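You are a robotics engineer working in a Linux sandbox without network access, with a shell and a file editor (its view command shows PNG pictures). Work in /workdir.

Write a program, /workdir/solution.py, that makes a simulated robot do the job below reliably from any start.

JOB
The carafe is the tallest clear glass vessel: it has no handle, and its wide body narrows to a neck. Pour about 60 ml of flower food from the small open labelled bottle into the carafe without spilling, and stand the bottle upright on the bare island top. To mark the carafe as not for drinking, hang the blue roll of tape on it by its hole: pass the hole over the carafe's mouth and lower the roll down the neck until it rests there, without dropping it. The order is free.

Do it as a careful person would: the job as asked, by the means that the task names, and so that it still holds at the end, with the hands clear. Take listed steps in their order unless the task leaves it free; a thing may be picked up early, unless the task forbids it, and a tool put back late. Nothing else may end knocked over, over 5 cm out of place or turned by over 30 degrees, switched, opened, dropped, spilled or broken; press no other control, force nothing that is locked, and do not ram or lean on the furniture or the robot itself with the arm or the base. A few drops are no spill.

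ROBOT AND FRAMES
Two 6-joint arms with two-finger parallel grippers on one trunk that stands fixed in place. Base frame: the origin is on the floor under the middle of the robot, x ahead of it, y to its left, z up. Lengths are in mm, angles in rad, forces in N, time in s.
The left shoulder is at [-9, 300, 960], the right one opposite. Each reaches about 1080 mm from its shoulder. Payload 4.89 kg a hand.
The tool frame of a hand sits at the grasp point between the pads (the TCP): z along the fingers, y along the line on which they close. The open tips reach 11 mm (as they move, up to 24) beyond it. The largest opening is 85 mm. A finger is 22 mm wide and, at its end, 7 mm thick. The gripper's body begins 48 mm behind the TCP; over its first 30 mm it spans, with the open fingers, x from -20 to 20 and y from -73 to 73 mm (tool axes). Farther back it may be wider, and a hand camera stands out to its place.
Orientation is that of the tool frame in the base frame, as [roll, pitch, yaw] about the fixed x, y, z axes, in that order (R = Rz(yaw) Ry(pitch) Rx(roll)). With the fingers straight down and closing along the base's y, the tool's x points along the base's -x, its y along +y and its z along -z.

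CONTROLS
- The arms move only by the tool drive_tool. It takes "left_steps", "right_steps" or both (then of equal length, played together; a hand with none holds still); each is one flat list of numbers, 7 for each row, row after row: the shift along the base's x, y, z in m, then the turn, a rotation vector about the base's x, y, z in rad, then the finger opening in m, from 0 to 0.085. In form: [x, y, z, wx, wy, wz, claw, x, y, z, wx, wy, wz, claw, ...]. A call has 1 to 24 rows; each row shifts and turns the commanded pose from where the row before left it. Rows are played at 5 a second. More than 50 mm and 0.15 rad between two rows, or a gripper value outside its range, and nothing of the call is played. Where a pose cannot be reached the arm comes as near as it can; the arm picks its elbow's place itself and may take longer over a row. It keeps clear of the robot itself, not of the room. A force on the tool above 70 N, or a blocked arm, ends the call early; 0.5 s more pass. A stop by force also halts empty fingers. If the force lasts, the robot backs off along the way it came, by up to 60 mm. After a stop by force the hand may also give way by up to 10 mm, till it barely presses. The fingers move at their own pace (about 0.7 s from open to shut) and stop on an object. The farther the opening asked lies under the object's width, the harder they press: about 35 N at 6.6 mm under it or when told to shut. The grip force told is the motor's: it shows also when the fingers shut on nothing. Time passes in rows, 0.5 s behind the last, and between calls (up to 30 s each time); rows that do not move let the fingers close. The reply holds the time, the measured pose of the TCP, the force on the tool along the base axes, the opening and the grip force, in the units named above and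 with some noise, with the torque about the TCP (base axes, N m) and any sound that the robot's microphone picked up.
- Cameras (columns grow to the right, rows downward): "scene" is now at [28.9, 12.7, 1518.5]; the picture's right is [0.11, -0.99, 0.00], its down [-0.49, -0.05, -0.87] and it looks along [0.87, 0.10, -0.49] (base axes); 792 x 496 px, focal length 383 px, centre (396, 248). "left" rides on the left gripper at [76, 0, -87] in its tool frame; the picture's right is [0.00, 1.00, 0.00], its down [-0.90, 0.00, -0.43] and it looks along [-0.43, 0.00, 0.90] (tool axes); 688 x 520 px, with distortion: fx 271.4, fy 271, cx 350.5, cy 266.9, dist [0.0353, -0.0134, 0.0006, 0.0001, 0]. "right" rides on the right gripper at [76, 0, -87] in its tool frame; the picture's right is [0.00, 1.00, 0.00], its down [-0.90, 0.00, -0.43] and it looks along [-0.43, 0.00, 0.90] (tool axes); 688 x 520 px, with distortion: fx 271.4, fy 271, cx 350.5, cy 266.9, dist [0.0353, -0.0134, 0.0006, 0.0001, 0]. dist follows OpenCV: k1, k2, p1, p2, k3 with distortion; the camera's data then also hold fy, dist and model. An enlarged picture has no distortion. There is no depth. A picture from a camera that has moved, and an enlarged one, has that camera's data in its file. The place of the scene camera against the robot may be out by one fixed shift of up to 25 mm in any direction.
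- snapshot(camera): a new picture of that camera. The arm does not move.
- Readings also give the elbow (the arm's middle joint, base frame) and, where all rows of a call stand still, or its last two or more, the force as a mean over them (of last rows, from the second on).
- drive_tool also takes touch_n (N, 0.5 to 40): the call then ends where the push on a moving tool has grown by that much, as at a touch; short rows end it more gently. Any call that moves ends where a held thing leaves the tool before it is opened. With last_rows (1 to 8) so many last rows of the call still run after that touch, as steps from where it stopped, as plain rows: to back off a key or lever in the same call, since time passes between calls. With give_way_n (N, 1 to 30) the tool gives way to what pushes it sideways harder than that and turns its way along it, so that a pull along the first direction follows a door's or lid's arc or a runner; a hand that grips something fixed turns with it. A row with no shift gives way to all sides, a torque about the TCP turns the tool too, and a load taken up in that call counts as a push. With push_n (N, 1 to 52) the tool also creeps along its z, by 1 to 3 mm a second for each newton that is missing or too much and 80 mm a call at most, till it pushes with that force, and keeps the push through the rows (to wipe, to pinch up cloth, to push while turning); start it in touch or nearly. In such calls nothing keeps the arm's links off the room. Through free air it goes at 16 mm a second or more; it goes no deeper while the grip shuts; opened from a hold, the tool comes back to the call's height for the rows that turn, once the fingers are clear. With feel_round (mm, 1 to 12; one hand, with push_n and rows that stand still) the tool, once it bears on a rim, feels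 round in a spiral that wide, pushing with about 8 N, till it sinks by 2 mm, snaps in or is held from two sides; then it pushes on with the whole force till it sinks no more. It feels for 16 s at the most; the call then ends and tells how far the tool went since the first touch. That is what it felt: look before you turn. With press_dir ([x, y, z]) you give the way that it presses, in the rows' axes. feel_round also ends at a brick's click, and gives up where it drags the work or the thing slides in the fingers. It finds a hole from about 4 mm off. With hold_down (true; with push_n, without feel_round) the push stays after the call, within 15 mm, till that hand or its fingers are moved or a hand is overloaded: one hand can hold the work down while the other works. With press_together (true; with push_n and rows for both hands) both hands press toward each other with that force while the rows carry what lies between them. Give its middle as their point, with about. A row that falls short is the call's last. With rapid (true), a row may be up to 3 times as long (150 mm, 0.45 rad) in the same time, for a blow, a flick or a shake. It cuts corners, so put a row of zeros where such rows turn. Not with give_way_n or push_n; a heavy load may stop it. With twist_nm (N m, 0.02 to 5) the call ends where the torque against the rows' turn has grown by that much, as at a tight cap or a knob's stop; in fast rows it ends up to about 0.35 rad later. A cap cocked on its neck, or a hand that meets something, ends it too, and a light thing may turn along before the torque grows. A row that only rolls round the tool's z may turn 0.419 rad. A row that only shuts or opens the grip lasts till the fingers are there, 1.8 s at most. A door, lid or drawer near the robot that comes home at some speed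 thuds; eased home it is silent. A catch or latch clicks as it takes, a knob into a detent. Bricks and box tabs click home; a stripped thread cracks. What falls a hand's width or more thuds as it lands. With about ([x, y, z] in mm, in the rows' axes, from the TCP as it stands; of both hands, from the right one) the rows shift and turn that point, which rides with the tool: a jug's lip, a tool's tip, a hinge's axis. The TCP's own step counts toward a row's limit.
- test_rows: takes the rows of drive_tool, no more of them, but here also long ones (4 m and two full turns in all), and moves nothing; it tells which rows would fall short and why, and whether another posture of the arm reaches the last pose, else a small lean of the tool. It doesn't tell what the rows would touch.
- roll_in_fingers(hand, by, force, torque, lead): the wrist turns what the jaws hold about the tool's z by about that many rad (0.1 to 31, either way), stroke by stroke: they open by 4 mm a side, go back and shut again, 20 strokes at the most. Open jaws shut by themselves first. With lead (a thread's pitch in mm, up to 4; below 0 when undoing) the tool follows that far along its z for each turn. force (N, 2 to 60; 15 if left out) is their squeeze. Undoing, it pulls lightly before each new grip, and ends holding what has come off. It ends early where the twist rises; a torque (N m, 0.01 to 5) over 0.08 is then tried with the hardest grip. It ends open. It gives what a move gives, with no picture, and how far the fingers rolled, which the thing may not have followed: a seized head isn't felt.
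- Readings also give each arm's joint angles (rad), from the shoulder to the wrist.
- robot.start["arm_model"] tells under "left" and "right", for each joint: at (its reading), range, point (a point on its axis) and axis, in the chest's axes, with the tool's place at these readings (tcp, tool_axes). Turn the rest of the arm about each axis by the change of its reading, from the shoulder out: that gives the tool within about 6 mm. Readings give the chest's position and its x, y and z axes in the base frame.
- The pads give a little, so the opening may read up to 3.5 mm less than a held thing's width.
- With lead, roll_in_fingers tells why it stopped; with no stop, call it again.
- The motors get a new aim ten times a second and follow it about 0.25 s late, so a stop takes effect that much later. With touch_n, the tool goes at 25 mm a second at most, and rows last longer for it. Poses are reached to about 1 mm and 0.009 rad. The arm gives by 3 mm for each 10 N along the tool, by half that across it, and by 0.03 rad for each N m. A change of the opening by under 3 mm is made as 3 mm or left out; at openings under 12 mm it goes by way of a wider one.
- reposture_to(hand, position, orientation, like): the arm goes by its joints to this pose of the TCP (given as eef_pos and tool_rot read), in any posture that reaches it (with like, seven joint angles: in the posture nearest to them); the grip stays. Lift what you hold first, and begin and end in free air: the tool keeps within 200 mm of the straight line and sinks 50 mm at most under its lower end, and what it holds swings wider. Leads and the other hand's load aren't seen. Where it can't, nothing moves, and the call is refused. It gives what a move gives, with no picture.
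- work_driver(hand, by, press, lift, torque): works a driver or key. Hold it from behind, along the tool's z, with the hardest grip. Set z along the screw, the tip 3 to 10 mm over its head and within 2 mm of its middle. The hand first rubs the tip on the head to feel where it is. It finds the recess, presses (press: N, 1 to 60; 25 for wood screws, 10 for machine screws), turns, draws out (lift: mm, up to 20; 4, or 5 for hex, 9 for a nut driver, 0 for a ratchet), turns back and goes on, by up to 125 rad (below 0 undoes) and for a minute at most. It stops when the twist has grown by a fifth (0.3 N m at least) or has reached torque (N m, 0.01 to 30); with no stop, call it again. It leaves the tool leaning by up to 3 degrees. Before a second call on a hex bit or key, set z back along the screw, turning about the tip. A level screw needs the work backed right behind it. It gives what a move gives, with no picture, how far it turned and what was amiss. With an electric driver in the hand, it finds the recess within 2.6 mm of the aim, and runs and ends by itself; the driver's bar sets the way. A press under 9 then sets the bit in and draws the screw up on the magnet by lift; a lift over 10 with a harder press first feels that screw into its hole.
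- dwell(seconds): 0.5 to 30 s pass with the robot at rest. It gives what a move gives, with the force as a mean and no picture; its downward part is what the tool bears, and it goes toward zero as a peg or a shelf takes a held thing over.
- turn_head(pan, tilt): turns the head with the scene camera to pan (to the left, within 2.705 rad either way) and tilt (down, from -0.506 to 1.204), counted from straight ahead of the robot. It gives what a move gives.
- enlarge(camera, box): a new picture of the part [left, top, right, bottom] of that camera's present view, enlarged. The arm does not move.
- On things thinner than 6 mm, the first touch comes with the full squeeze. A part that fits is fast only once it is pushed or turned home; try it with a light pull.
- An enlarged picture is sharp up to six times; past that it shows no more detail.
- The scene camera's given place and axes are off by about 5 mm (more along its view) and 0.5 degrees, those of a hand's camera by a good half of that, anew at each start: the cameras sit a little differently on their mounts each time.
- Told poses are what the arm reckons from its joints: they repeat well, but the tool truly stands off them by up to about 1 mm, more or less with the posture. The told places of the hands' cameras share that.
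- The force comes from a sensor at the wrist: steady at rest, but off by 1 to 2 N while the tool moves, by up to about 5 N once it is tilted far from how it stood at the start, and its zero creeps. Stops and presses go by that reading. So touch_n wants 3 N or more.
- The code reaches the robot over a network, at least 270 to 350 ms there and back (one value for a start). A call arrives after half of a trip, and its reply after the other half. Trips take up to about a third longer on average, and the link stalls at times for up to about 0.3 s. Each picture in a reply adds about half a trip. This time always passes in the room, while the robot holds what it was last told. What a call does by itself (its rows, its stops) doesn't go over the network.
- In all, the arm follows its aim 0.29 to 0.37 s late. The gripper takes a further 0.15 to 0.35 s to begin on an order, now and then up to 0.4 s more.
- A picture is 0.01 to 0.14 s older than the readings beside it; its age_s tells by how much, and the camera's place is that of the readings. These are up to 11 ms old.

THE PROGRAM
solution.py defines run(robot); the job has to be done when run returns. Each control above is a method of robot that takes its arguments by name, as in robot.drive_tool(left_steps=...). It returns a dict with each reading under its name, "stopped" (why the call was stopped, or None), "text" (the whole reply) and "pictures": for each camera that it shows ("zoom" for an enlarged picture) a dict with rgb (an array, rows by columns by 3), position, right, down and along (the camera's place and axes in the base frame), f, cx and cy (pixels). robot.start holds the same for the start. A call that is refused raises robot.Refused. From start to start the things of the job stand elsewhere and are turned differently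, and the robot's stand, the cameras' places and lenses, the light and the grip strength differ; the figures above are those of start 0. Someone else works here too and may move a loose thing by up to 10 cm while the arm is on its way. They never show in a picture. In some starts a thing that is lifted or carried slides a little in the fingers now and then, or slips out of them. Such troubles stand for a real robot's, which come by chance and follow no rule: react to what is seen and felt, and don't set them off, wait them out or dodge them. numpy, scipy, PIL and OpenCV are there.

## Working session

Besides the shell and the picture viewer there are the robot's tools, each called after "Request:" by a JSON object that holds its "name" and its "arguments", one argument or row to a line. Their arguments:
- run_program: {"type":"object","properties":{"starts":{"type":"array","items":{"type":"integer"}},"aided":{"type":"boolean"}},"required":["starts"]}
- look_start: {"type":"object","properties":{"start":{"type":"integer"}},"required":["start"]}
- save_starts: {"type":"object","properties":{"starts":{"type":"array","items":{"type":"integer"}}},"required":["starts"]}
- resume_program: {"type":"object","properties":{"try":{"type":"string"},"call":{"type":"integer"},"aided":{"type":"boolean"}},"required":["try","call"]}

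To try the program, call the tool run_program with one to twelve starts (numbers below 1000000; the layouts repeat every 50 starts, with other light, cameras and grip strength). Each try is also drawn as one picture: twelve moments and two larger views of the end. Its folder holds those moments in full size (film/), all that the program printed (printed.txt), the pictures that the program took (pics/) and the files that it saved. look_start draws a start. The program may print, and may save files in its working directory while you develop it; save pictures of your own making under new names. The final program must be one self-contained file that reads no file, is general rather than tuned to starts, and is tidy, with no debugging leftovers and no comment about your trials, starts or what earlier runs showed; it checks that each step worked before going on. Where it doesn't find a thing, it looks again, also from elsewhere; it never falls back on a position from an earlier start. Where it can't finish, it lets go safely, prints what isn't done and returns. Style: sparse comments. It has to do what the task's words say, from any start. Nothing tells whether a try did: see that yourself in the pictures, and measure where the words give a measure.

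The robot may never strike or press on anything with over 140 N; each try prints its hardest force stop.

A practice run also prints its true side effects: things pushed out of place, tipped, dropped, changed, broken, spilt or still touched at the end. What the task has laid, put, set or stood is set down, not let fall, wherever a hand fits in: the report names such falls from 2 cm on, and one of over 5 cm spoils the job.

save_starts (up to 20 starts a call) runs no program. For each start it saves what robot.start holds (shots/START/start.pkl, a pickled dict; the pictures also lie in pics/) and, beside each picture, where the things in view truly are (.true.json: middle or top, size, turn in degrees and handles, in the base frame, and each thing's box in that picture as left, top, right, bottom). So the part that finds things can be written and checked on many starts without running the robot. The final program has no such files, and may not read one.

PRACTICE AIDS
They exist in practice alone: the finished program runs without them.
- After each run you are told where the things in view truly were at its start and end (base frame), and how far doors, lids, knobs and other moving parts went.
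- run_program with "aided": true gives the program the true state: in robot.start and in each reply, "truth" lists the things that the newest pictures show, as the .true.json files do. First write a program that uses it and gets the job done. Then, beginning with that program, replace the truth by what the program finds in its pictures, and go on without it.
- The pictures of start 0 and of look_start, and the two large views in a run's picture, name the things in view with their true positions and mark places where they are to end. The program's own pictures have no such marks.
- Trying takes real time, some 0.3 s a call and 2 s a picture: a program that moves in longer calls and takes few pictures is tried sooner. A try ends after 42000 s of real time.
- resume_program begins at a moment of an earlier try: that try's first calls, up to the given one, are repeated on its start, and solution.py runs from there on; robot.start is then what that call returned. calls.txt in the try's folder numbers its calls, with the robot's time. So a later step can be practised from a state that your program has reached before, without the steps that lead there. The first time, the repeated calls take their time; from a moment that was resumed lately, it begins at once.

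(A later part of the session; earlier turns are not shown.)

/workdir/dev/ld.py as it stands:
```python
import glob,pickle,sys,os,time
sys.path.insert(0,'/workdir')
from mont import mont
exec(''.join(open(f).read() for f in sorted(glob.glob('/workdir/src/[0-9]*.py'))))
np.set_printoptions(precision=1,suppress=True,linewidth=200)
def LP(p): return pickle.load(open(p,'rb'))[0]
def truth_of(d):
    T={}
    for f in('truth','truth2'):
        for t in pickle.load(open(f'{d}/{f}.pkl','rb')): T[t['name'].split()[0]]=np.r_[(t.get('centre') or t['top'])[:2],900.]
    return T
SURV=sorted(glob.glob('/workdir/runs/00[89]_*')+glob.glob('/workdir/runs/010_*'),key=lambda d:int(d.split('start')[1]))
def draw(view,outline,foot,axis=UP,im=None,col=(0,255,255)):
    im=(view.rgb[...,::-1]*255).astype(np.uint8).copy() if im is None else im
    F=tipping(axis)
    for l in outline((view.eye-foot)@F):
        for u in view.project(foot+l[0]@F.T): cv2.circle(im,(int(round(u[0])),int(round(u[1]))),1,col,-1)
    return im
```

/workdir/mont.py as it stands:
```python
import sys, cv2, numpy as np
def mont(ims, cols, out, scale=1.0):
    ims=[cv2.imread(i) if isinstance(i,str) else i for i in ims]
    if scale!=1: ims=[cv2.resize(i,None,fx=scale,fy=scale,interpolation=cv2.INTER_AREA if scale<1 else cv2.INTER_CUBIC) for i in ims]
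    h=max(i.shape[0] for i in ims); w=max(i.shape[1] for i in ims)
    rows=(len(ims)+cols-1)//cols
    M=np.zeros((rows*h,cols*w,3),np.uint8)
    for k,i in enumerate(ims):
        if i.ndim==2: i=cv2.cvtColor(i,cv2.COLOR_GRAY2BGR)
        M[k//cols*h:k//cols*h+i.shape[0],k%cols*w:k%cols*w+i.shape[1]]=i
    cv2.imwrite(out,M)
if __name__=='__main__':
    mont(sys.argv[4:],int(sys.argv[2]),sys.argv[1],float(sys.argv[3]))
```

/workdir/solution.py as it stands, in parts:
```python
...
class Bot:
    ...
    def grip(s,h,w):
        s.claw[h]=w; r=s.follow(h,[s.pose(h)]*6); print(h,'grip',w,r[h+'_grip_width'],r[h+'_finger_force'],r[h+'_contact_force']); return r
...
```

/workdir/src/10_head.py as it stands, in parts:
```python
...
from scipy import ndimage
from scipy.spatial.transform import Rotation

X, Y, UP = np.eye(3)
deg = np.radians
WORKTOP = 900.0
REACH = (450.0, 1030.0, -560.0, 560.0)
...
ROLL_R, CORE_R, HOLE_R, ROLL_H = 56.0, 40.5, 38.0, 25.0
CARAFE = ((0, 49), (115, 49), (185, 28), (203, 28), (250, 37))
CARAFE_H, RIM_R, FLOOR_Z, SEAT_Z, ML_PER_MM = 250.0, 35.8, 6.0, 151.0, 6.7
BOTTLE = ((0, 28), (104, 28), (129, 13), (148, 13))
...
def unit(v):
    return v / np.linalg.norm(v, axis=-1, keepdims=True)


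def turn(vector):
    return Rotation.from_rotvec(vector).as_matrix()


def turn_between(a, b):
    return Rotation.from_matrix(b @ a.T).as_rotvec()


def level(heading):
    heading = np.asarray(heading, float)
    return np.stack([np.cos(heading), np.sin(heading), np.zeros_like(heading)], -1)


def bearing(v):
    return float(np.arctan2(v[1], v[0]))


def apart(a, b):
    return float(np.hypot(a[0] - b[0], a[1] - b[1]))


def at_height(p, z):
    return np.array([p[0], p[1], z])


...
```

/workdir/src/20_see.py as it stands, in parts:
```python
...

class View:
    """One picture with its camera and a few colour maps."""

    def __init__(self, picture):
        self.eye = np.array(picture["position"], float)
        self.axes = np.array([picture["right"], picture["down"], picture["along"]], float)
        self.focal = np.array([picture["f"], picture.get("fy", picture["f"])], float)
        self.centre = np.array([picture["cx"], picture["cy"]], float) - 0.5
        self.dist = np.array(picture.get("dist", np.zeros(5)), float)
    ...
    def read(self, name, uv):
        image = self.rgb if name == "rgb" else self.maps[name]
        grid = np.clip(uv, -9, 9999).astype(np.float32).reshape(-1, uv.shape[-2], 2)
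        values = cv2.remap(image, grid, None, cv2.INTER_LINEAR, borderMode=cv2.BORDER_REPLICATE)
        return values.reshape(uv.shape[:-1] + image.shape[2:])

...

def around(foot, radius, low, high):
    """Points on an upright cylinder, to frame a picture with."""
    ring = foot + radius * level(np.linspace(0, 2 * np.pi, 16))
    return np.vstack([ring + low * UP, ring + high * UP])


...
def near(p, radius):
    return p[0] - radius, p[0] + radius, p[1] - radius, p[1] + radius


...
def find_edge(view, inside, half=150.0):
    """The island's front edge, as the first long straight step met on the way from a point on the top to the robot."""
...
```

View /workdir/start0/pics/000_scene.png

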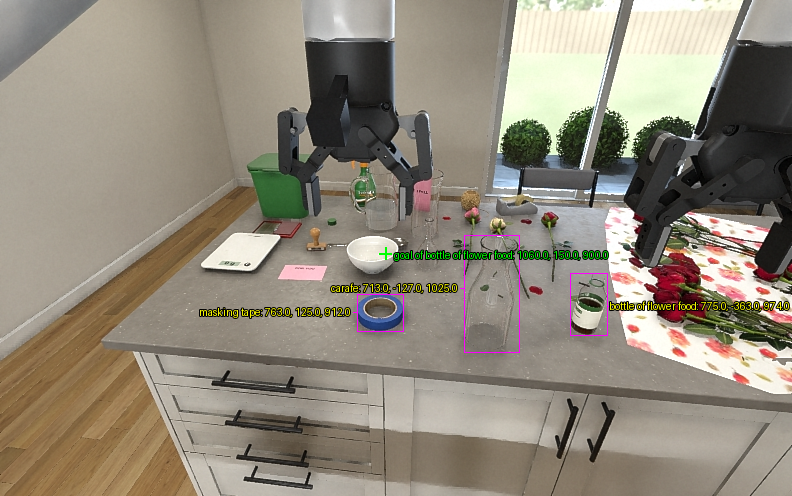

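View /workdir/runs/005_start0/film.png

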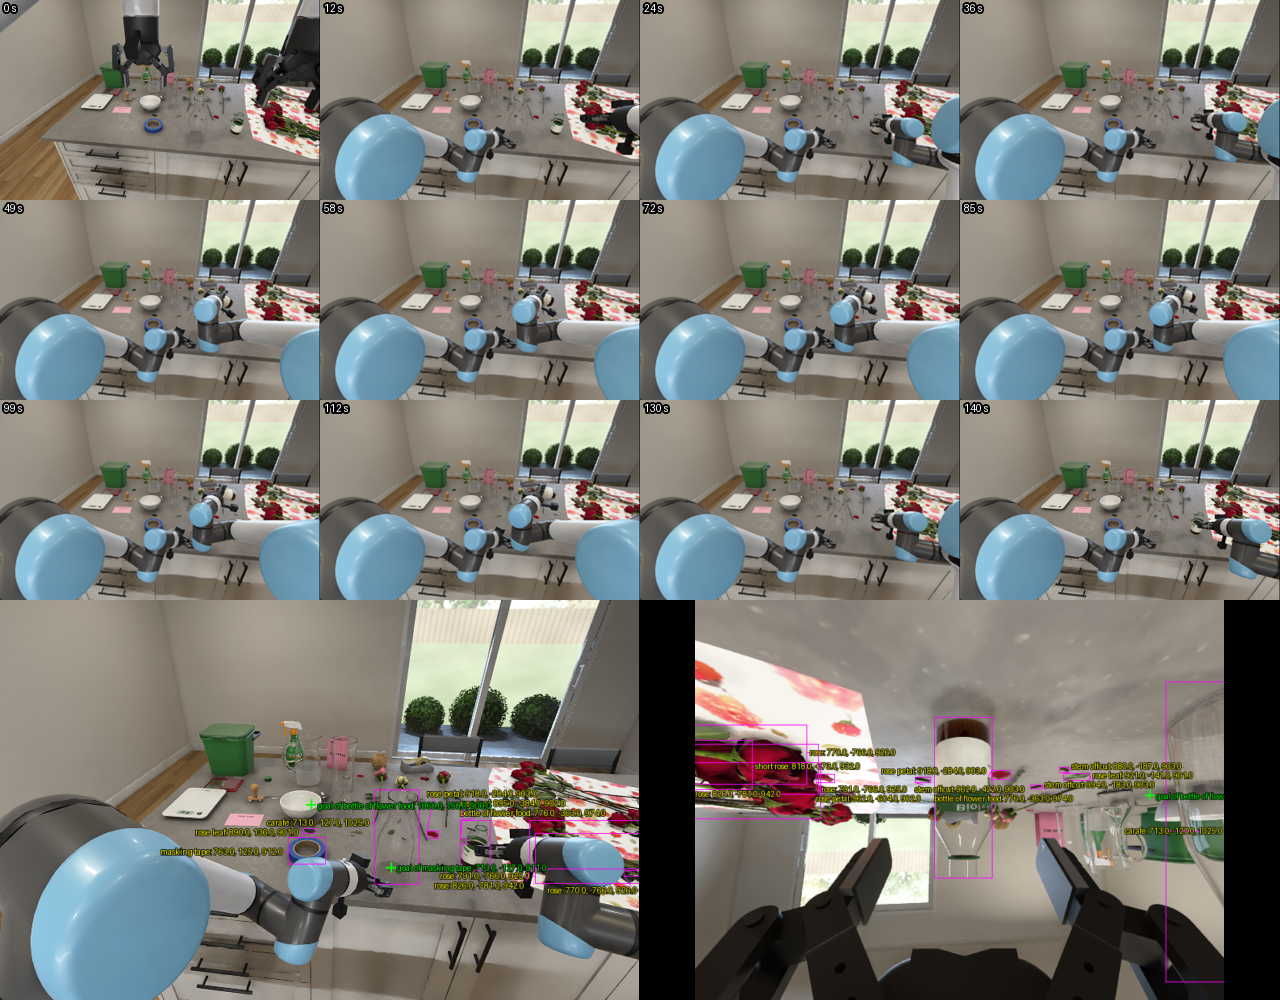

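```bash
cd /workdir; cat > dev/lay.py <<'EOF'
import json,glob,numpy as np
def layout(k):
    T={}
    for f in glob.glob(f'/workdir/shots/{k}/pics/*.true.json'):
        for t in json.load(open(f))['things']: T[t['name']]=t
    g=lambda n:np.r_[T[n]['centre'][:2],900.] if n in T else None
    return dict(bottle=g('bottle of flower food'),carafe=g('carafe'),roll=g('masking tape'),island=T['island top']['top'])
if __name__=='__main__':
    for k in range(40):
        L=layout(k); print(k,{a:(None if b is None else [int(x) for x in b[:2]]) for a,b in L.items()})
EOF
python3 dev/lay.py; python3 - <<'EOF'
import pickle,glob
seen={}
for f in glob.glob('/workdir/runs/00[4567]_*/*.pkl'):
    d=pickle.load(open(f,'rb'))
    try:
        for t in d[1]['truth']: seen[(t['name'],tuple(t.get('centre',t.get('top'))[:2]))]=t
    except Exception as e: pass
for k,t in sorted(seen.items(),key=lambda kv:kv[0][1][0]):
    if not k[0].startswith('bottle of fl'): print(k,t['size'],t.get('foot_top_z'))
EOF
```

```text
0 {'bottle': [775, -363], 'carafe': [713, -127], 'roll': [763, 125], 'island': [1060, 150]}
1 {'bottle': [790, -105], 'carafe': [859, 3], 'roll': [750, 319], 'island': [1060, 200]}
2 {'bottle': [609, -109], 'carafe': [793, -22], 'roll': [619, 92], 'island': [1010, 150]}
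3 {'bottle': [592, -113], 'carafe': [660, 41], 'roll': [753, 260], 'island': [1010, 200]}
4 {'bottle': [715, -81], 'carafe': [712, 85], 'roll': [785, 319], 'island': [1110, 250]}
5 {'bottle': [768, -324], 'carafe': [805, -175], 'roll': [669, -28], 'island': [1060, 150]}
6 {'bottle': [673, -278], 'carafe': [761, -4], 'roll': [779, 183], 'island': [1060, 250]}
7 {'bottle': [706, -181], 'carafe': [692, -69], 'roll': [737, 144], 'island': [1010, 200]}
8 {'bottle': [664, -62], 'carafe': [799, 21], 'roll': [646, 40], 'island': [1060, 200]}
9 {'bottle': [634, -338], 'carafe': [726, 12], 'roll': [731, 194], 'island': [1060, 150]}
10 {'bottle': [653, -367], 'carafe': [641, -225], 'roll': [746, 53], 'island': [1010, 150]}
11 {'bottle': [648, -290], 'carafe': [718, -76], 'roll': [619, 203], 'island': [1010, 200]}
12 {'bottle': [925, -62], 'carafe': [777, -62], 'roll': [810, 253], 'island': [1110, 150]}
13 {'bottle': [788, -250], 'carafe': [751, -90], 'roll': [760, 187], 'island': [1110, 150]}
14 {'bottle': [820, -140], 'carafe': [678, -52], 'roll': [787, 176], 'island': [1060, 200]}
15 {'bottle': [757, -351], 'carafe': [716, -97], 'roll': [729, 165], 'island': [1110, 200]}
16 {'bottle': [629, -389], 'carafe': [783, -170], 'roll': [751, 92], 'island': [1060, 150]}
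17 {'bottle': [725, -164], 'carafe': [764, -41], 'roll': [812, 160], 'island': [1110, 200]}
18 {'bottle': [682, -129], 'carafe': [675, 170], 'roll': [803, 368], 'island': [1060, 250]}
19 {'bottle': [858, -139], 'carafe': [708, -43], 'roll': [801, 231], 'island': [1110, 200]}
20 {'bottle': [766, -192], 'carafe': [627, -138], 'roll': [741, 183], 'island': [1010, 150]}
21 {'bottle': [760, -143], 'carafe': [680, -21], 'roll': [755, 222], 'island': [1010, 200]}
22 {'bottle': [691, -192], 'carafe': [788, 100], 'roll': [797, 260], 'island': [1060, 200]}
23 {'bottle': [819, -255], 'carafe': [825, 35], 'roll': [698, 270], 'island': [1060, 200]}
24 {'bottle': [859, -162], 'carafe': [724, -82], 'roll': [811, 121], 'island': [1110, 200]}
25 {'bottle': [616, -226], 'carafe': [721, -79], 'roll': [594, 175], 'island': [1010, 200]}
26 {'bottle': [812, -191], 'carafe': [658, -83], 'roll': [664, 239], 'island': [1060, 250]}
27 {'bottle': [626, -156], 'carafe': [639, -16], 'roll': [704, 287], 'island': [1010, 200]}
28 {'bottle': [757, -306], 'carafe': [695, -64], 'roll': [778, 126], 'island': [1060, 150]}
29 {'bottle': [711, -29], 'carafe': [803, 86], 'roll': [608, 236], 'island': [1010, 200]}
30 {'bottle': [787, -305], 'carafe': [723, 1], 'roll': [686, 269], 'island': [1060, 200]}
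31 {'bottle': [753, -330], 'carafe': [708, 50], 'roll': [682, 183], 'island': [1060, 200]}
32 {'bottle': [756, -226], 'carafe': [717, -44], 'roll': [664, 148], 'island': [1010, 200]}
33 {'bottle': [709, -292], 'carafe': [655, -51], 'roll': [781, 165], 'island': [1060, 200]}
34 {'bottle': [589, -294], 'carafe': [603, 85], 'roll': [727, 248], 'island': [1010, 200]}
35 {'bottle': [774, -361], 'carafe': [617, -192], 'roll': [654, 144], 'island': [1010, 200]}
36 {'bottle': [667, -160], 'carafe': [778, -205], 'roll': [764, 61], 'island': [1060, 150]}
37 {'bottle': [832, -263], 'carafe': [805, -52], 'roll': [673, 163], 'island': [1060, 200]}
38 {'bottle': [603, -320], 'carafe': [641, -43], 'roll': [666, 148], 'island': [1010, 200]}
39 {'bottle': [803, -229], 'carafe': [725, 63], 'roll': [769, 221], 'island': [1060, 250]}Traceback (most recent call last):
  File "<stdin>", line 9, in <module>
KeyError: 'size'
```

```bash
cd /workdir; python3 - <<'EOF'
import pickle,glob
seen={}
for f in glob.glob('/workdir/runs/00[4567]_*/*.pkl'):
    d=pickle.load(open(f,'rb'))
    try:
        for t in d[1]['truth']: seen[(t['name'],tuple(t.get('centre',t.get('top'))[:2]))]=t
    except Exception as e: pass
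for k,t in sorted(seen.items(),key=lambda kv:kv[0][1][0]):
    if not k[0].startswith('bottle of fl') and k[1][0]<1300: print(k,t.get('size'),t.get('foot_top_z'))
EOF
python3 mont.py v/m.png 2 0.9 runs/005_start0/film/*.png 2>/dev/null; ls runs/005_start0 runs/005_start0/film
```

```text
('left vase cupboard door', (644.0, -126.0)) None None
('carafe', (713.0, -127.0)) [98.0, 98.0, 250.0] [900.0, 1150.0]
('masking tape', (763.0, 125.0)) [112.0, 112.0, 25.0] [900.0, 925.0]
('rose', (770.0, -766.0)) [442.0, 104.0, 51.0] [900.0, 952.0]
('rose', (791.0, -766.0)) [447.0, 75.0, 49.0] [900.0, 950.0]
('rose', (796.0, -803.0)) [398.0, 98.0, 39.0] [900.0, 940.0]
('short rose', (818.0, -673.0)) [142.0, 53.0, 51.0] [897.0, 968.0]
('rose', (826.0, -781.0)) [441.0, 120.0, 66.0] [908.0, 976.0]
('stem offcut', (880.0, -187.0)) [18.0, 5.0, 5.0] [900.0, 905.0]
('rose leaf', (890.0, 136.0)) [44.0, 25.0, 3.0] [900.0, 903.0]
('rose leaf', (895.0, -384.0)) [41.0, 24.0, 3.0] [900.0, 904.0]
('rose petal', (918.0, -284.0)) [37.0, 35.0, 8.0] [897.0, 909.0]
('rose leaf', (921.0, -141.0)) [47.0, 27.0, 4.0] [899.0, 904.0]
('stem offcut', (962.0, -422.0)) [29.0, 5.0, 5.0] [900.0, 905.0]
('rose petal', (962.0, -604.0)) [49.0, 34.0, 4.0] [899.0, 905.0]
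('petal bowl', (980.0, 180.0)) [150.0, 148.0, 68.0] [900.0, 968.0]
('stem offcut', (994.0, -183.0)) [24.0, 5.0, 5.0] [900.0, 905.0]
('bud vase', (1020.0, 20.0)) [69.0, 69.0, 150.0] [900.0, 1050.0]
('island top', (1060.0, 150.0)) [1140.0, 880.0] None
runs/005_start0:
at.pkl
calls.txt
film
film.png
held.pkl
l60.pkl
lift.pkl
lift2.pkl
lz60.pkl
lz66.pkl
lz70.pkl
lz72.pkl
lz74.pkl
lz76.pkl
lz78.pkl
lz80.pkl
lz82.pkl
lz84.pkl
lzend.pkl
my_at.png
my_held.png
my_l60.png
my_lift.png
my_lift2.png
my_lz60.png
my_lz66.png
my_lz70.png
my_lz72.png
my_lz74.png
my_lz76.png
my_lz78.png
my_lz80.png
my_lz82.png
my_lz84.png
my_lzend.png
my_p60.png
my_p84.png
my_post.png
my_pre.png
my_s60.png
my_sz60.png
my_sz66.png
my_sz70.png
my_sz72.png
my_sz74.png
my_sz76.png
my_sz78.png
my_sz80.png
my_sz82.png
my_sz84.png
my_szend.png
p60.pkl
p84.pkl
pics
post.pkl
pre.pkl
printed.txt
s60.pkl
solution.py
sz60.pkl
sz66.pkl
sz70.pkl
sz72.pkl
sz74.pkl
sz76.pkl
sz78.pkl
sz80.pkl
sz82.pkl
sz84.pkl
szend.pkl

runs/005_start0/film:
00_0s.png
01_12s.png
02_24s.png
03_36s.png
04_49s.png
05_58s.png
06_72s.png
07_85s.png
08_99s.png
09_112s.png
10_130s.png
11_140s.png
```

```bash
cd /workdir; python3 - <<'EOF'
s=open('src/10_head.py').read()
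s=s.replace("from scipy.spatial.transform import Rotation\n","from scipy.sparse.csgraph import dijkstra\nfrom scipy.spatial.transform import Rotation, Slerp\n")
open('src/10_head.py','w').write(s)
EOF
cat > src/30_arm.py <<'EOF'
# ---------------------------------------------------------------- arms and room

UPPER, FORE, LINK, HAND = 425.0, 392.2, 99.8, 242.1
SHOULDER_OUT, ELBOW_OUT, WRIST_OUT = 138.0, 7.0, 134.0
CAMERA = np.array([76.0, 0.0, -87.0])
LINKS, BODY, FINGERS, LOAD = range(4)
PROFILES = {"carafe": CARAFE, "bottle": BOTTLE, "roll": ((0, ROLL_R), (ROLL_H, ROLL_R))}
BALLS = {
    "bottle": [(0, 0, z, r) for z, r in ((18, 31), (45, 31), (72, 31), (98, 30), (134, 17))],
    "roll": [(x, y, ROLL_H / 2, 16) for x, y, _ in 44 * level(np.arange(12) * np.pi / 6)],
}


def pose(position, axes=np.eye(3)):
    result = np.eye(4)
    result[:3, :3], result[:3, 3] = axes, position
    return result


def moved(a, by):
    return pose(a[:3, 3] + by, a[:3, :3])


def tool(heading, pitch, roll=0.0):
    """Tool axes with the fingers pitched below level. With no roll the camera is on the under side."""
    z = level(heading) * np.cos(pitch) - UP * np.sin(pitch)
    y = level(heading + np.pi / 2)
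    return np.column_stack([np.cross(y, z), y, z]) @ turn([0, 0, roll])


def tip_reach(opening):
    return np.sqrt(57.0 ** 2 - (opening / 2 - 6.3) ** 2) - 33.0


def spaced(path, step, swing, ramp=1):
    """Poses along a polyline of poses, at most step and swing apart, speeding up and slowing down over ramp of them."""
    path = np.asarray(path)
    turns = Rotation.from_matrix(path[:, :3, :3])
    lengths = np.maximum(np.linalg.norm(np.diff(path[:, :3, 3], axis=0), axis=1) / step,
                         (turns[1:] * turns[:-1].inv()).magnitude() / swing)
    marks = np.r_[0, np.cumsum(lengths + 1e-6)]
    rank = np.arange(int(marks[-1]) + ramp) + 1
    speeds = np.minimum(np.minimum(rank, rank[::-1]), ramp)
    at = np.minimum(np.r_[0, np.cumsum(speeds)] / speeds.sum() * marks[-1], marks[-1])
    poses = np.tile(np.eye(4), (len(at), 1, 1))
    poses[:, :3, :3] = Slerp(marks, turns)(at).as_matrix()
    poses[:, :3, 3] = np.column_stack([np.interp(at, marks, c) for c in path[:, :3, 3].T])
    return poses


class Arm:
    """Kinematics and last readings of one arm. Its flip says on which side of the wrist's singularity it is."""

    def __init__(self, side, start):
        model = start["arm_model"][side]
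        self.side, self.sign = side, 1 if side == "right" else -1
        self.base = np.add(start["chest position"], model["point"][0])
        self.low, self.high = np.delete(model["range"], 2, 0).T
        self.claw, self.load, self.grip = 85.0, None, np.eye(4)
        self.update(start)

    def update(self, reply):
        if self.side + "_eef_pos" in reply:
            axes = Rotation.from_euler("xyz", reply[self.side + "_tool_rot"]).as_matrix()
            self.pose = pose(reply[self.side + "_eef_pos"], axes)
            self.joints = np.delete(reply[self.side + "_joint angles"], 2)
            self.flip = 1 if self.joints[4] > 0 else -1
            self.width = reply[self.side + "_grip_width"]
            self.force = np.array(reply[self.side + "_contact_force"])

    def home(self, flip):
        y = -400 * self.sign
        return pose([380, y, 1400], tool(0, deg(90))) if flip > 0 else pose([520, y, 1380], tool(0, 0, np.pi))

    def inverse(self, poses, flip=None):
        poses, flip, s = np.reshape(poses, (-1, 4, 4)), flip or self.flip, self.sign
        x, z = poses[:, :3, 0], poses[:, :3, 2]
        w = poses[:, :3, 3] - HAND * z - self.base
        with np.errstate(invalid="ignore"):
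            swivel = np.arctan2(w[:, 1], w[:, 0]) - np.arcsin(s * WRIST_OUT / np.hypot(w[:, 0], w[:, 1]))
            out, across = level(swivel), level(swivel + np.pi / 2)
            bend = flip * np.arccos(np.clip(s * (across * z).sum(1), -1, 1))
            link = flip * unit(np.cross(z, across) + 1e-12)
            droop = np.arctan2(-link[:, 2], (link * out).sum(1))
            r, h = (w * out).sum(1) - LINK * np.cos(droop), w[:, 2] + LINK * np.sin(droop)
            elbow = np.arccos((r * r + h * h - UPPER ** 2 - FORE ** 2) / (2 * UPPER * FORE))
        shoulder = np.arctan2(r, h) - np.arctan2(FORE * np.sin(elbow), UPPER + FORE * np.cos(elbow))
        first = (self.low[3] + self.high[3]) / 2 - np.pi
        wrist = (shoulder + elbow - droop - first) % (2 * np.pi) + first
        spin = s * np.arctan2((np.cross(x, link) * z).sum(1), -(link * x).sum(1))
        return np.column_stack([s * swivel, shoulder, elbow, wrist, bend, spin])

    def forward(self, joints):
        """Tool poses, and balls (centre, radius) along the links."""
        swivel, shoulder, elbow, wrist, bend, spin = np.reshape(joints, (-1, 6)).T[..., None]
        out = level(self.sign * swivel[:, 0])
        across = self.sign * np.cross(UP, out)
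        upper = UPPER * (out * np.sin(shoulder) + UP * np.cos(shoulder))
        fore = FORE * (out * np.sin(shoulder + elbow) + UP * np.cos(shoulder + elbow))
        droop = shoulder + elbow - wrist
        link = out * np.cos(droop) - UP * np.sin(droop)
        z = across * np.cos(bend) - (UP * np.cos(droop) + out * np.sin(droop)) * np.sin(bend)
        x = -link * np.cos(spin) - np.cross(z, link) * np.sin(self.sign * spin)
        knuckle = self.base + upper + fore + WRIST_OUT * across
        poses = np.tile(np.eye(4), (len(z), 1, 1))
        poses[:, :3] = np.stack([x, np.cross(z, x), z, knuckle + LINK * link + HAND * z], -1)
        balls = [(self.base + SHOULDER_OUT * across + k * upper, 72) for k in np.linspace(0, 1, 5)]
        balls += [(self.base + ELBOW_OUT * across + upper + k * fore, 62 if k == 0 else 52) for k in np.linspace(0, 1, 6)]
        balls += [(knuckle - k * across, 50) for k in (160, 65)] + [(knuckle + k * link, 48) for k in (-22, 45)]
        return poses, balls

    def balls(self, joints):
        """Centres, radii and parts of balls that cover the arm, the hand and its load."""
        poses, links = self.forward(joints)
        half = (self.width if self.load else self.claw) / 2
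        body = [(0, 0, z, 46) for z in (-262, -215, -170, -125)] + [(0, 0, -85, 38), (82, 0, -100, 25), (55, 0, -118, 24)]
        body += [(0, side * (34 + half / 2.5), -66, 21) for side in (-1, 1)]
        fingers = [(0, side * (half + y), tip_reach(2 * half) + z, r)
                   for side in (-1, 1) for y, z, r in ((3, -9, 11), (7, -32, 14), (12, -56, 18))]
        load = [(*(self.grip @ (x, y, z, 1))[:3], r) for x, y, z, r in BALLS.get(self.load, ())]
        hand = np.array(body + fingers + load)
        centres = poses[:, None, :3, 3] + hand[:, :3] @ poses[:, :3, :3].transpose(0, 2, 1)
        parts = np.repeat([LINKS, BODY, FINGERS, LOAD], [len(links), len(body), len(fingers), len(load)])
        return (np.concatenate([np.stack([c for c, _ in links], 1), centres], 1),
                np.r_[[r for _, r in links], hand[:, 3]], parts)

    def slack(self, joints):
        """How far the joints are from their limits and from singular postures, as a length."""
        spare = np.minimum(joints - self.low, self.high - joints).min(1)
        return 250 * np.minimum(spare, np.minimum(abs(np.sin(joints[:, 4])), joints[:, 2]) - 0.2)


class Room:
    """What is known of the island and the things on it, and the planning of moves among them."""

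    def __init__(self, arms):
        self.arms = arms
        self.top, self.edge, self.inward = WORKTOP, REACH[0] * X, X
        self.things, self.doubt = {}, {}

    def depth(self, points):
        return (points - self.edge) @ self.inward

    def other(self, arm):
        return self.arms[1 - self.arms.index(arm)]

    def gap_to(self, name, points):
        if name not in self.things:
            return self.gap_to_block(points, 0, PROFILES[name][-1][0])
        heights, radii = np.transpose(PROFILES[name])
        local = points - self.things[name]
        aside = np.hypot(local[..., 0], local[..., 1]) - np.interp(local[..., 2], heights, radii)
        over = np.maximum(local[..., 2] - heights[-1], -local[..., 2])
        return np.hypot(np.maximum(0.95 * aside - self.doubt[name], 0), np.maximum(over, 0))

    def gap_to_block(self, points, front, height):
        return np.hypot(np.maximum(front - self.depth(points), 0), np.maximum(points[..., 2] - self.top - height, 0))

    def standing(self):
        return [name for name in PROFILES if all(arm.load != name for arm in self.arms)]

    def gaps(self, arm, joints, touching=(), other=None):
        """The least free space for each posture. What is named in touching may be met by the hand and its load."""
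        valid = np.isfinite(joints).all(1)
        joints = np.where(valid[:, None], joints, arm.joints)
        centres, radii, parts = arm.balls(joints)
        beside = self.other(arm)
        others, other_radii, _ = beside.balls(beside.joints if other is None else other)
        spans = np.linalg.norm(centres[:, :, None] - others, axis=-1) - other_radii
        own = np.linalg.norm(centres[:, :, None] - centres[:, None, :10], axis=-1) - radii[:10]
        tests = [
            (self.gap_to_block(centres, 0, 0) + 8, parts < (FINGERS if "island" in touching else 4)),
            (self.gap_to_block(centres, -20, -70), parts >= LINKS),
            (self.gap_to_block(centres, 100, 60), parts == LINKS),
            (self.gap_to_block(centres, 350, 180), parts <= BODY),
            (spans.min(2) - 10, parts >= LINKS),
            (own.min(2) + 15, parts > LINKS),
            (centres[..., 0] - 110, parts > LINKS),
        ]
        tests += [(self.gap_to(name, centres), parts < (BODY if name in touching else 4)) for name in self.standing()]
        least = np.min([(gap - radii)[:, which].min(1) for gap, which in tests], 0)
        return np.where(valid, np.minimum(least, arm.slack(joints)), -999.0)

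    def gap_along(self, arm, path, touching=(), flip=None, other=None):
        joints = arm.inverse(spaced(path, 30, 0.2) if len(path) > 1 else path, flip)
        if not np.isfinite(joints).all() or (abs(np.diff(joints, axis=0)) > 1.0).any():
            return -999.0
        return float(self.gaps(arm, joints, touching, other).min())

    def hidden(self, eye, target, name, arm=None):
        """How nearly something stands in a line of sight."""
        line = target + np.linspace(0, 1, 30)[:, None] * (eye - target)
        gaps = [self.gap_to(n, line).min() for n in self.standing() if n != name and n in self.things]
        for beside in self.arms:
            if beside is not arm:
                centres, radii, parts = beside.balls(beside.joints)
                gaps.append((np.linalg.norm(line[:, None] - centres[0], axis=-1) - radii)[:, parts < LOAD].min())
        return max(0.0, 45 - min(gaps))

    def leg(self, arm, a, b, floor):
        """A straight piece of a route and its cost. A load keeps its lean; an empty hand goes by its joints."""
        if arm.load:
            path = spaced([a, b], 20, 0.1)
            joints = arm.inverse(path)
        else:
            ends = arm.inverse([a, b])
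            joints = np.linspace(*ends, int((abs(ends[1] - ends[0]) * [40, 40, 30, 15, 15, 6]).max()) + 2)
            path = arm.forward(joints)[0]
        gaps, steps = self.gaps(arm, joints), abs(np.diff(joints, axis=0)).max(1)
        if gaps.min() < floor or steps.max() > 0.6:
            return path, np.inf, gaps.min()
        return path, 0.1 + steps @ (1 + (45 / np.maximum(gaps[1:], 8)) ** 3), gaps.min()

    def route(self, arm, goal):
        """A path of poses through free air, or None."""
        ends = self.gaps(arm, arm.inverse([arm.pose, goal]))
        if ends.min() < -100:
            return None
        floor = min(12, ends.min() - 3)
        path, cost, least = self.leg(arm, arm.pose, goal, floor)
        if np.isfinite(cost) and least > min(45, ends.min() - 3):
            return path
        high = self.top + CARAFE_H + 130
        nodes = [arm.pose, goal]
        vias = [] if arm.load else [arm.home(arm.flip)]
        for end in nodes:
            rise, back = max(high - end[2, 3], 60) * UP, -110 * self.inward
            shifts = (70 * UP, rise, back, back + rise, back + 100 * UP, -90 * end[:3, 2], 100 * Y + 70 * UP, -100 * Y + 70 * UP)
            vias += [moved(end, by) for by in shifts]
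        nodes += [via for via, gap in zip(vias, self.gaps(arm, arm.inverse(vias))) if gap > 15]
        costs, paths = np.zeros((len(nodes), len(nodes))), {}
        for i, j in itertools.combinations(range(len(nodes)), 2):
            paths[i, j], costs[i, j], _ = self.leg(arm, nodes[i], nodes[j], floor)
            paths[j, i] = paths[i, j][::-1]
        total, after = dijkstra(costs, directed=False, indices=1, return_predecessors=True)
        if not np.isfinite(total[0]):
            return None
        node, pieces = 0, []
        while node != 1:
            pieces.append(paths[node, after[node]])
            node = after[node]
        return np.concatenate(pieces)


EOF
cat > dev/t4.py <<'EOF'
exec(open('/workdir/dev/ld.py').read())
np.set_printoptions(precision=3)
for k in (0,5,9):
    st=pickle.load(open(f'/workdir/shots/{k}/start.pkl','rb'))
    for side in('left','right'):
        a=Arm(side,st); P,_=a.forward(a.joints)
        print(side,P[0,:3,3]-a.pose[:3,3],turn_between(P[0,:3,:3],a.pose[:3,:3]),a.inverse(a.pose)[0]-a.joints)
rng=np.random.default_rng(0)
for side in('left','right'):
    a=Arm(side,st); q=rng.uniform([-1,-.5,.3,-1,-2.8,-3],[1,1,2.2,4.5,2.8,3],(200,6)); P,_=a.forward(q)
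    e=np.array([abs(a.inverse(p,np.sign(x[4]))[0]-x).max() for p,x in zip(P,q)]); print((e<1e-6).mean())
    for f in(1,-1): print(a.inverse(a.home(f),f))
arms=[Arm(s,st) for s in('left','right')]; room=Room(arms)
t=time.time(); print(room.gaps(arms[0],arms[0].inverse([arms[0].home(1)]*20))[:2],time.time()-t)
t=time.time(); print(len(room.route(arms[0],arms[0].home(1))),time.time()-t)
EOF
python3 dev/t4.py
```

```text
left [-0.319  0.27   0.421] [0.    0.    0.001] [0.    0.001 0.001 0.001 0.    0.001]
right [ 0.19   0.096 -0.384] [-0.    -0.     0.002] [ 0.     0.    -0.001 -0.001  0.    -0.001]
left [-0.314  0.253  0.405] [0.    0.    0.001] [0.    0.    0.001 0.001 0.    0.001]
right [0.176 0.165 0.009] [ 0.001 -0.001  0.001] [-0.001 -0.001  0.001  0.001 -0.001 -0.002]
left [ 0.652 -0.094 -0.515] [-0.002 -0.002  0.   ] [-0.    -0.002  0.001  0.001 -0.001  0.   ]
right [ 0.275 -0.457  0.349] [0.    0.002 0.001] [ 0.001  0.001 -0.    -0.001 -0.001  0.   ]
0.98
[[-0.369 -0.226  1.046  0.819  1.571 -0.369]]
[[-0.569 -0.472  1.675 -0.368 -1.002 -0.   ]]
0.94
[[-0.369 -0.226  1.046  0.819  1.571 -0.369]]
[[-0.568 -0.472  1.675 -0.368 -1.003  0.   ]]
[92.378 92.378] 0.0021791458129882812
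32 0.0035359859466552734
```

```bash
cd /workdir; python3 - <<'EOF'
s=open('src/20_see.py').read()
a=s.index('class View:'); b=s.index('def around(')
s=s[:a]+'''class Lens:
    """A camera's place and projection. The mount takes its given place to the base frame."""

    def __init__(self, picture, mount=np.eye(4)):
        self.eye = mount[:3, :3] @ picture["position"] + mount[:3, 3]
        self.axes = np.array([picture["right"], picture["down"], picture["along"]]) @ mount[:3, :3].T
        self.focal = np.array([picture["f"], picture.get("fy", picture["f"])], float)
        self.centre = np.array([picture["cx"], picture["cy"]], float) - 0.5
        self.dist = np.array(picture.get("dist", np.zeros(5)), float)
        self.size = np.array(picture["rgb"].shape[1::-1])

    def project(self, points):
        local = (points - self.eye) @ self.axes.T
        xy = local[..., :2] / np.maximum(local[..., 2:], 1.0)
        if self.dist.any():
            k1, k2, p1, p2, _ = self.dist
            x, y = xy[..., 0], xy[..., 1]
            r2 = np.minimum(x * x + y * y, 3.0)
            gain = 1 + k1 * r2 + k2 * r2 * r2
            xy = np.stack([x * gain + 2 * p1 * x * y + p2 * (r2 + 2 * x * x),
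                           y * gain + 2 * p2 * x * y + p1 * (r2 + 2 * y * y)], -1)
        return xy * self.focal + self.centre

    def scale(self, points):
        return self.focal[0] / np.maximum((points - self.eye) @ self.axes[2], 1.0)

    def inside(self, uv):
        return ((uv >= 0) & (uv <= self.size - 1)).all(-1)

    def box(self, points):
        uv = self.project(np.asarray(points, float))
        low, high = np.clip(uv.min(0), 0, self.size - 24), np.clip(uv.max(0), 24, self.size)
        return [int(v) for v in (*low, *np.maximum(high, low + 24))]


class View(Lens):
    """One picture with a few colour maps."""

    def __init__(self, picture):
        super().__init__(picture)
        self.rgb = cv2.GaussianBlur(picture["rgb"].astype(np.float32) / 255, (0, 0), 0.7)
        r, g, b = cv2.split(self.rgb)
        grey = (r + g + b) / 3
        usual = max(float(np.percentile(grey, 65)), 0.15)
        self.maps = {
            "rgb": self.rgb,
            "grey": grey / usual,
            "log": np.log(grey + 0.1 * usual),
            "blue": (b - (r + g) / 2) / usual,
            "green": (g - (r + b) / 2) / usual,
            "blueness": (b - np.maximum(r, g)) / (b + 0.05),
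            "greenness": (g - np.maximum(r, b)) / (g + 0.05),
        }

    def read(self, name, uv):
        image = self.maps[name]
        grid = np.clip(uv, -9, 9999).astype(np.float32).reshape(-1, uv.shape[-2], 2)
        values = cv2.remap(image, grid, None, cv2.INTER_LINEAR, borderMode=cv2.BORDER_REPLICATE)
        return values.reshape(uv.shape[:-1] + image.shape[2:])


'''+s[b:]
open('src/20_see.py','w').write(s)
EOF
cat > src/40_work.py <<'EOF'
# ---------------------------------------------------------------- moving and looking

FINDERS = {"carafe": find_carafe, "bottle": find_bottle, "roll": find_roll}
BEST_VIEW = {"carafe": (400, deg(45)), "bottle": (300, deg(40)), "roll": (320, deg(55))}


class Trouble(Exception):
    """A step did not work."""


def best_of(options, score, least, what):
    options = list(options)
    scores = [score(option) for option in options]
    if not options or max(scores) < least:
        raise Trouble("there is no room to " + what)
    return options[int(np.argmax(scores))]


def middle_of(name, foot):
    return foot + PROFILES[name][-1][0] * (0.65 if name == "carafe" else 0.5) * UP


class Worker(Room):
    def __init__(self, robot):
        self.robot = robot
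        self.left, self.right = Arm("left", robot.start), Arm("right", robot.start)
        self.first_poses = {"left": self.left.pose, "right": self.right.pose}
        super().__init__([self.left, self.right])

    def call(self, name, **arguments):
        try:
            reply = getattr(self.robot, name)(**arguments)
        except self.robot.Refused as refusal:
            raise Trouble(f"{name} was refused: {refusal}") from refusal
        for arm in self.arms:
            arm.update(reply)
        return reply

    def play(self, arm, poses, **options):
        """Drive through the poses, one a row. True if a touch that was asked for ended the move."""
        for part in np.array_split(poses, (len(poses) + 23) // 24):
            rows = [(*(b[:3, 3] - a[:3, 3]) / 1000, *turn_between(a[:3, :3], b[:3, :3]), arm.claw / 1000)
                    for a, b in zip([arm.pose, *part], part)]
            stopped = self.call("drive_tool", **{arm.side + "_steps": np.ravel(rows).tolist()}, **options)["stopped"]
            if stopped and "touch_n" in options and "as much as was asked" in stopped:
                return True
            if stopped:
                raise Trouble(stopped)
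            if np.linalg.norm(arm.pose[:3, 3] - part[-1][:3, 3]) > 8:
                raise Trouble(f"the {arm.side} hand did not get where it was sent")
        return False

    def move(self, arm, *path, step=25.0, swing=0.1, ramp=2, **options):
        return self.play(arm, spaced([arm.pose, *path], step, swing, ramp)[1:], **options)

    def trim(self, arm, goal):
        """Take out what is left of the error of a move."""
        for _ in range(3):
            shift, spin = goal[:3, 3] - arm.pose[:3, 3], turn_between(arm.pose[:3, :3], goal[:3, :3])
            if np.linalg.norm(shift) + 70 * np.linalg.norm(spin) < 0.45:
                break
            self.move(arm, goal, step=5, swing=0.03)

    def set_claw(self, arm, opening):
        if opening != arm.claw:
            arm.claw = opening
            self.play(arm, [arm.pose] * 2)

    def travel(self, arm, goal):
        if np.allclose(goal, arm.pose, atol=0.02):
            return
        path = self.route(arm, goal)
        if path is None:
            raise Trouble(f"there is no free way for the {arm.side} hand")
        if arm.load:
            self.move(arm, *path, step=28, swing=0.09, ramp=4)
        else:
            self.move(arm, *path, step=42, swing=0.13)

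    def park(self, arm):
        self.travel(arm, arm.home(arm.flip))

    def posture(self, arm, flip):
        if arm.flip != flip:
            self.park(arm)
            goal = arm.home(flip)
            self.call("reposture_to", hand=arm.side, position=goal[:3, 3].tolist(),
                      orientation=Rotation.from_matrix(goal[:3, :3]).as_euler("xyz").tolist(),
                      like=np.insert(arm.inverse(goal, flip)[0], 2, 0).tolist())
        if arm.flip != flip:
            raise Trouble(f"the {arm.side} arm did not change its posture")

    def lens(self, arm):
        if arm is None:
            return Lens(self.call("snapshot", camera="scene")["pictures"]["scene"])
        return Lens(self.robot.start["pictures"][arm.side], arm.pose @ np.linalg.inv(self.first_poses[arm.side]))

    def zoom(self, arm, points):
        """A picture of these points by that arm's camera, or by the head's if there is no arm."""
        box = self.lens(arm).box(points)
        return View(self.call("enlarge", camera=arm.side if arm else "scene", box=box)["pictures"]["zoom"])

    def viewpoint(self, arm, target, name, distance, elevation, tried=(), other=None, strict=1.0, leads=(deg(10),)):
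        """A pose from which the hand's camera sees the target, near that distance and elevation and unlike those tried."""
        poses, costs = [], []
        for far, steep, aside in itertools.product((1, 1.25), deg([0, -10, -20, -30, 12]), np.arange(-5, 6) * 0.3):
            heading, pitch = bearing(target - arm.base) + aside, min(elevation + steep, deg(90))
            sight = tool(heading, pitch)[:, 2]
            eye = target - far * distance * sight
            cost = 2 * self.hidden(eye, target, name, arm) + 40 * (far - 1) + 40 * strict * abs(steep)
            cost += sum(80 * max(0.0, 1 - np.linalg.norm(sight - unit(target - old)) / 0.7) for old in tried)
            for roll, lead in itertools.product(deg([0, 180, 90, -90]), leads):
                axes = tool(heading, pitch, roll) @ turn([0, lead, 0])
                poses.append(pose(eye - axes @ CAMERA, axes))
                costs.append(cost + 10 * lead)
        joints = arm.inverse(poses)
        gaps = np.concatenate([self.gaps(arm, part, other=other) for part in np.array_split(joints, 8)])
        costs += 5 * np.nan_to_num(abs(joints - arm.joints)).sum(1) + 2 * np.maximum(55 - gaps, 0) + 1e4 * (gaps < 15)
        if costs.min() > 1e4:
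            raise Trouble(f"the {arm.side} camera cannot be brought to see the {name}")
        return poses[int(np.argmin(costs))]

    def note(self, name, foot, doubt):
        self.things[name], self.doubt[name] = foot, doubt

    def survey(self):
        """A first look from the head, good to a few centimetres."""
        for arm in self.arms:
            self.park(arm)
        self.call("turn_head", pan=0.0, tilt=0.62)
        corners = [(x, y, self.top + z) for x in (REACH[0] + 60, REACH[1]) for y in REACH[2:] for z in (0, CARAFE_H)]
        view = self.zoom(None, corners)
        for name in self.standing():
            foot = FINDERS[name](view, REACH, self.top)
            if foot is not None:
                self.note(name, foot, 35.0)
        if self.things and not self.edge_sure:
            self.edge, self.inward = find_edge(view, max(self.things.values(), key=lambda p: p[0]), 300) or (self.edge, X)

    def spot(self, arm, name, ranges=(30, 150)):
        """Look for a thing from where the camera is. Gives how far it is from where it was thought to be, or None."""
        old = self.things.get(name)
        for radius in ranges if old is not None else ():
            radius += self.doubt[name]
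            view = self.zoom(arm, around(old, radius + PROFILES[name][0][1], 0, PROFILES[name][-1][0] + 5))
            foot = FINDERS[name](view, near(old, radius), self.top)
            if foot is not None:
                self.note(name, foot, 4.0)
                return apart(foot, old)
        return None

    def locate(self, arm, name):
        """Find a thing from close by; if it is not there, from other sides and over the whole worktop."""
        tried = []
        for attempt in range(6):
            eyes = self.other(arm) if attempt % 3 == 2 and not self.other(arm).load else arm
            distance, elevation = BEST_VIEW[name]
            target = middle_of(name, self.things.get(name, self.edge + 180 * self.inward))
            self.travel(eyes, self.viewpoint(eyes, target, name, distance + 100 * (attempt > 0), elevation, tried))
            if self.spot(eyes, name) is not None:
                return
            view = View(self.call("snapshot", camera=eyes.side)["pictures"][eyes.side])
            foot = FINDERS[name](view, REACH, self.top)
            if foot is not None:
                self.note(name, foot, 15.0)
                if self.spot(eyes, name) is not None:
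                    return
            tried.append(view.eye)
            self.things.pop(name, None)
        raise Trouble(f"the {name} is nowhere to be seen")

    def locate_edge(self, arm, y):
        """The front edge near y, seen from straight above."""
        for shift in (0, 70, -70):
            guess = at_height(self.edge, self.top) + (y + shift - self.edge[1]) * np.cross(UP, self.inward)
            self.travel(arm, self.viewpoint(arm, guess, "edge", 300, deg(90), strict=3))
            view = self.zoom(arm, around(guess, 130, 0, 0))
            found = find_edge(view, guess + 70 * self.inward, 110)
            if found and abs(self.depth(found[0])) < 60:
                self.edge, self.inward = found
                self.edge_sure = True
                return
        raise Trouble("the island's front edge is not to be seen")


EOF
sed -i 's/        self.things, self.doubt = {}, {}/        self.things, self.doubt, self.edge_sure = {}, {}, False/' src/30_arm.py
cat > src/50_roll.py <<'EOF'
# ---------------------------------------------------------------- the roll of tape

WALL_MIDDLE, INSIDE_EDGE, TIP_RADIUS = (ROLL_R + HOLE_R) / 2, 22.0, 44.0


class Hanging:
    """The hole barely passes the carafe's mouth, so no finger may be in it.

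    The roll is first laid over the island's front edge by its wall, and then taken by its two faces.
    """

    def __init__(self, worker):
        self.w, self.arm = worker, worker.left

    def side_grasp(self, foot, roll):
        w = self.w
        tcp = foot + (ROLL_H / 2 + 0.5) * UP - (TIP_RADIUS + tip_reach(ROLL_H)) * w.inward
        return pose(tcp, tool(bearing(w.inward), 0, roll))

    def ledge(self):
        """A free place on the front edge, near the roll."""
        w, foot = self.w, self.w.things["roll"]
        along = np.cross(UP, w.inward)
        first = at_height(w.edge, w.top) + INSIDE_EDGE * w.inward - w.edge[1] * along

        def score(spot):
            free = min(w.gap_to(name, spot + 12 * UP) for name in ("carafe", "bottle") if name in w.things)
            return min(free - ROLL_R, 90) - 0.1 * abs(spot[1] - foot[1])
        return best_of((first + y * along for y in np.arange(140, 440, 20)), score, 0, "lay the roll on the edge")

    def take_by_wall(self):
        w, arm = self.w, self.arm
        w.set_claw(arm, 46)
        height = tip_reach(18) + 3

        def grasp(option):
            axes = tool(option[0], deg(90))
            return pose(w.things["roll"] + height * UP - option[1] * WALL_MIDDLE * axes[:, 1], axes)

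        def score(option):
            gap = w.gap_along(arm, [moved(grasp(option), 70 * UP), grasp(option)], ("roll", "island"))
            return min(gap, 50) - 6 * abs(option[0] - option[1] * np.pi / 2)
        for _ in range(4):
            option = best_of(itertools.product(deg(np.arange(-120, 121, 20)), (1, -1)), score, -10, "take the roll")
            w.travel(arm, moved(grasp(option), 55 * UP))
            shift = w.spot(arm, "roll")
            if shift is None:
                w.locate(arm, "roll")
            elif shift < 12:
                break
        else:
            raise Trouble("the roll does not stay in one place")
        w.move(arm, moved(grasp(option), 35 * UP), moved(grasp(option), 28 * UP))
        w.move(arm, moved(grasp(option), 5 * UP), step=5, touch_n=4)
        touched = w.move(arm, moved(grasp(option), -14 * UP), step=2, ramp=1, touch_n=4)
        top = arm.pose[2, 3] - tip_reach(arm.width)
        print("touch", touched, top, arm.force, arm.width)
        if not touched or abs(top - w.top) > 12:
            w.move(arm, moved(arm.pose, 60 * UP))
            raise Trouble("the fingers did not come down beside the roll's wall")
        w.top = top
        for name in w.things:
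            w.things[name] = at_height(w.things[name], top)
        w.move(arm, pose(at_height(arm.pose[:3, 3], top + height), grasp(option)[:3, :3]), step=5)
        w.set_claw(arm, 0)
        print("wall", arm.width, arm.force)
        if not 10 < arm.width < 24:
            raise Trouble("the fingers missed the roll's wall")
        arm.load, arm.grip = "roll", pose([0, option[1] * WALL_MIDDLE, height], np.diag([1, -1, -1]))
        return option[1]

    def lay_on_edge(self):
        w, arm = self.w, self.arm
        w.posture(arm, 1)
        w.locate_edge(arm, self.ledge()[1])
        side = self.take_by_wall()
        spot = self.ledge()
        axes = tool(bearing(w.inward) + side * np.pi / 2, deg(90))
        down = pose(spot - axes @ arm.grip[:3, 3], axes)
        w.move(arm, moved(arm.pose, 30 * UP), step=10)
        w.zoom(arm, around((arm.pose @ arm.grip)[:3, 3], 70, 0, 25))
        w.travel(arm, moved(down, 30 * UP))
        w.zoom(arm, around((arm.pose @ arm.grip)[:3, 3], 70, 0, 25))
        w.move(arm, moved(down, 4 * UP), step=8)
        touched = w.move(arm, moved(down, -5 * UP), step=1.5, ramp=1, touch_n=3)
        print("laid", touched, arm.pose[:3, 3] - down[:3, 3], arm.force)
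        foot = at_height((arm.pose @ arm.grip)[:3, 3], w.top)
        arm.load = None
        w.set_claw(arm, 40)
        w.note("roll", foot, 2.0)
        w.move(arm, moved(arm.pose, 55 * UP))
        w.zoom(arm, around(foot, 70, 0, 25))

    def take_by_faces(self):
        w, arm, foot = self.w, self.arm, self.w.things["roll"]
        w.posture(arm, -1)
        w.set_claw(arm, 50)
        grasp = self.side_grasp(foot, deg(90))
        w.travel(arm, moved(grasp, -50 * w.inward))
        w.zoom(arm, around(foot, 70, -10, 35))
        w.move(arm, grasp, step=8)
        w.trim(arm, grasp)
        w.zoom(arm, around(foot, 70, -10, 35))
        w.set_claw(arm, 0)
        print("faces", arm.width, arm.force)
        w.zoom(arm, around(foot, 70, -10, 35))
        arm.load, arm.grip = "roll", np.linalg.inv(grasp) @ pose(foot)
        w.move(arm, moved(arm.pose, 25 * UP), step=6)
        w.zoom(arm, around(foot + 25 * UP, 70, -10, 35))


EOF
cat > dev/harness.py <<'EOF'
# ---- development harness (never part of the final program)
import pickle
np.set_printoptions(precision=2, suppress=True, linewidth=200)
_call = Worker.call
_seen = {}
_count = [0]
def _logged(self, name, **arguments):
    reply = _call(self, name, **arguments)
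    _count[0] += 1
    for key, picture in reply.get("pictures", {}).items():
        with open(f"p{_count[0]:03d}.pkl", "wb") as f:
            pickle.dump((picture, {k: v for k, v in reply.items() if k != "pictures"}, dict(self.things), [(a.load, a.grip) for a in self.arms]), f)
        print(f"  [{_count[0]}] picture", name, arguments.get("camera"), "t", reply["clock"])
    if reply.get("stopped"):
        print(f"  [{_count[0]}] stopped:", reply["stopped"][:150])
    for t in reply.get("truth", []):
        if t["name"] in ("carafe", "masking tape", "bottle of flower food"):
            now = (t["centre"], t.get("tilt"))
            if _seen.get(t["name"]) != now:
                _seen[t["name"]] = now
                print("      truth", t["name"], *now, "t", reply["clock"])
    return reply
Worker.call = _logged
_note = Worker.note
def _noted(self, name, foot, doubt):
    print("   note", name, foot, doubt)
    _note(self, name, foot, doubt)
Worker.note = _noted
EOF
cat > dev/m1.py <<'EOF'
def run(robot):
    w = Worker(robot)
    w.survey(); print("edge", w.edge, w.inward)
    w.locate(w.right, "bottle"); w.locate(w.right, "carafe"); w.park(w.right)
    w.locate(w.left, "roll")
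    h = Hanging(w)
    h.lay_on_edge(); print("edge", w.edge, w.inward)
    h.take_by_faces()
EOF
cat > build.sh <<'EOF'
#!/bin/sh
# usage: build.sh [extra dev files...]
cd /workdir; cat src/[0-9]*.py "$@" > solution.py; python3 -m py_compile solution.py && wc -l solution.py
EOF
chmod +x build.sh; ./build.sh dev/harness.py dev/m1.py
```

```text
923 solution.py
```

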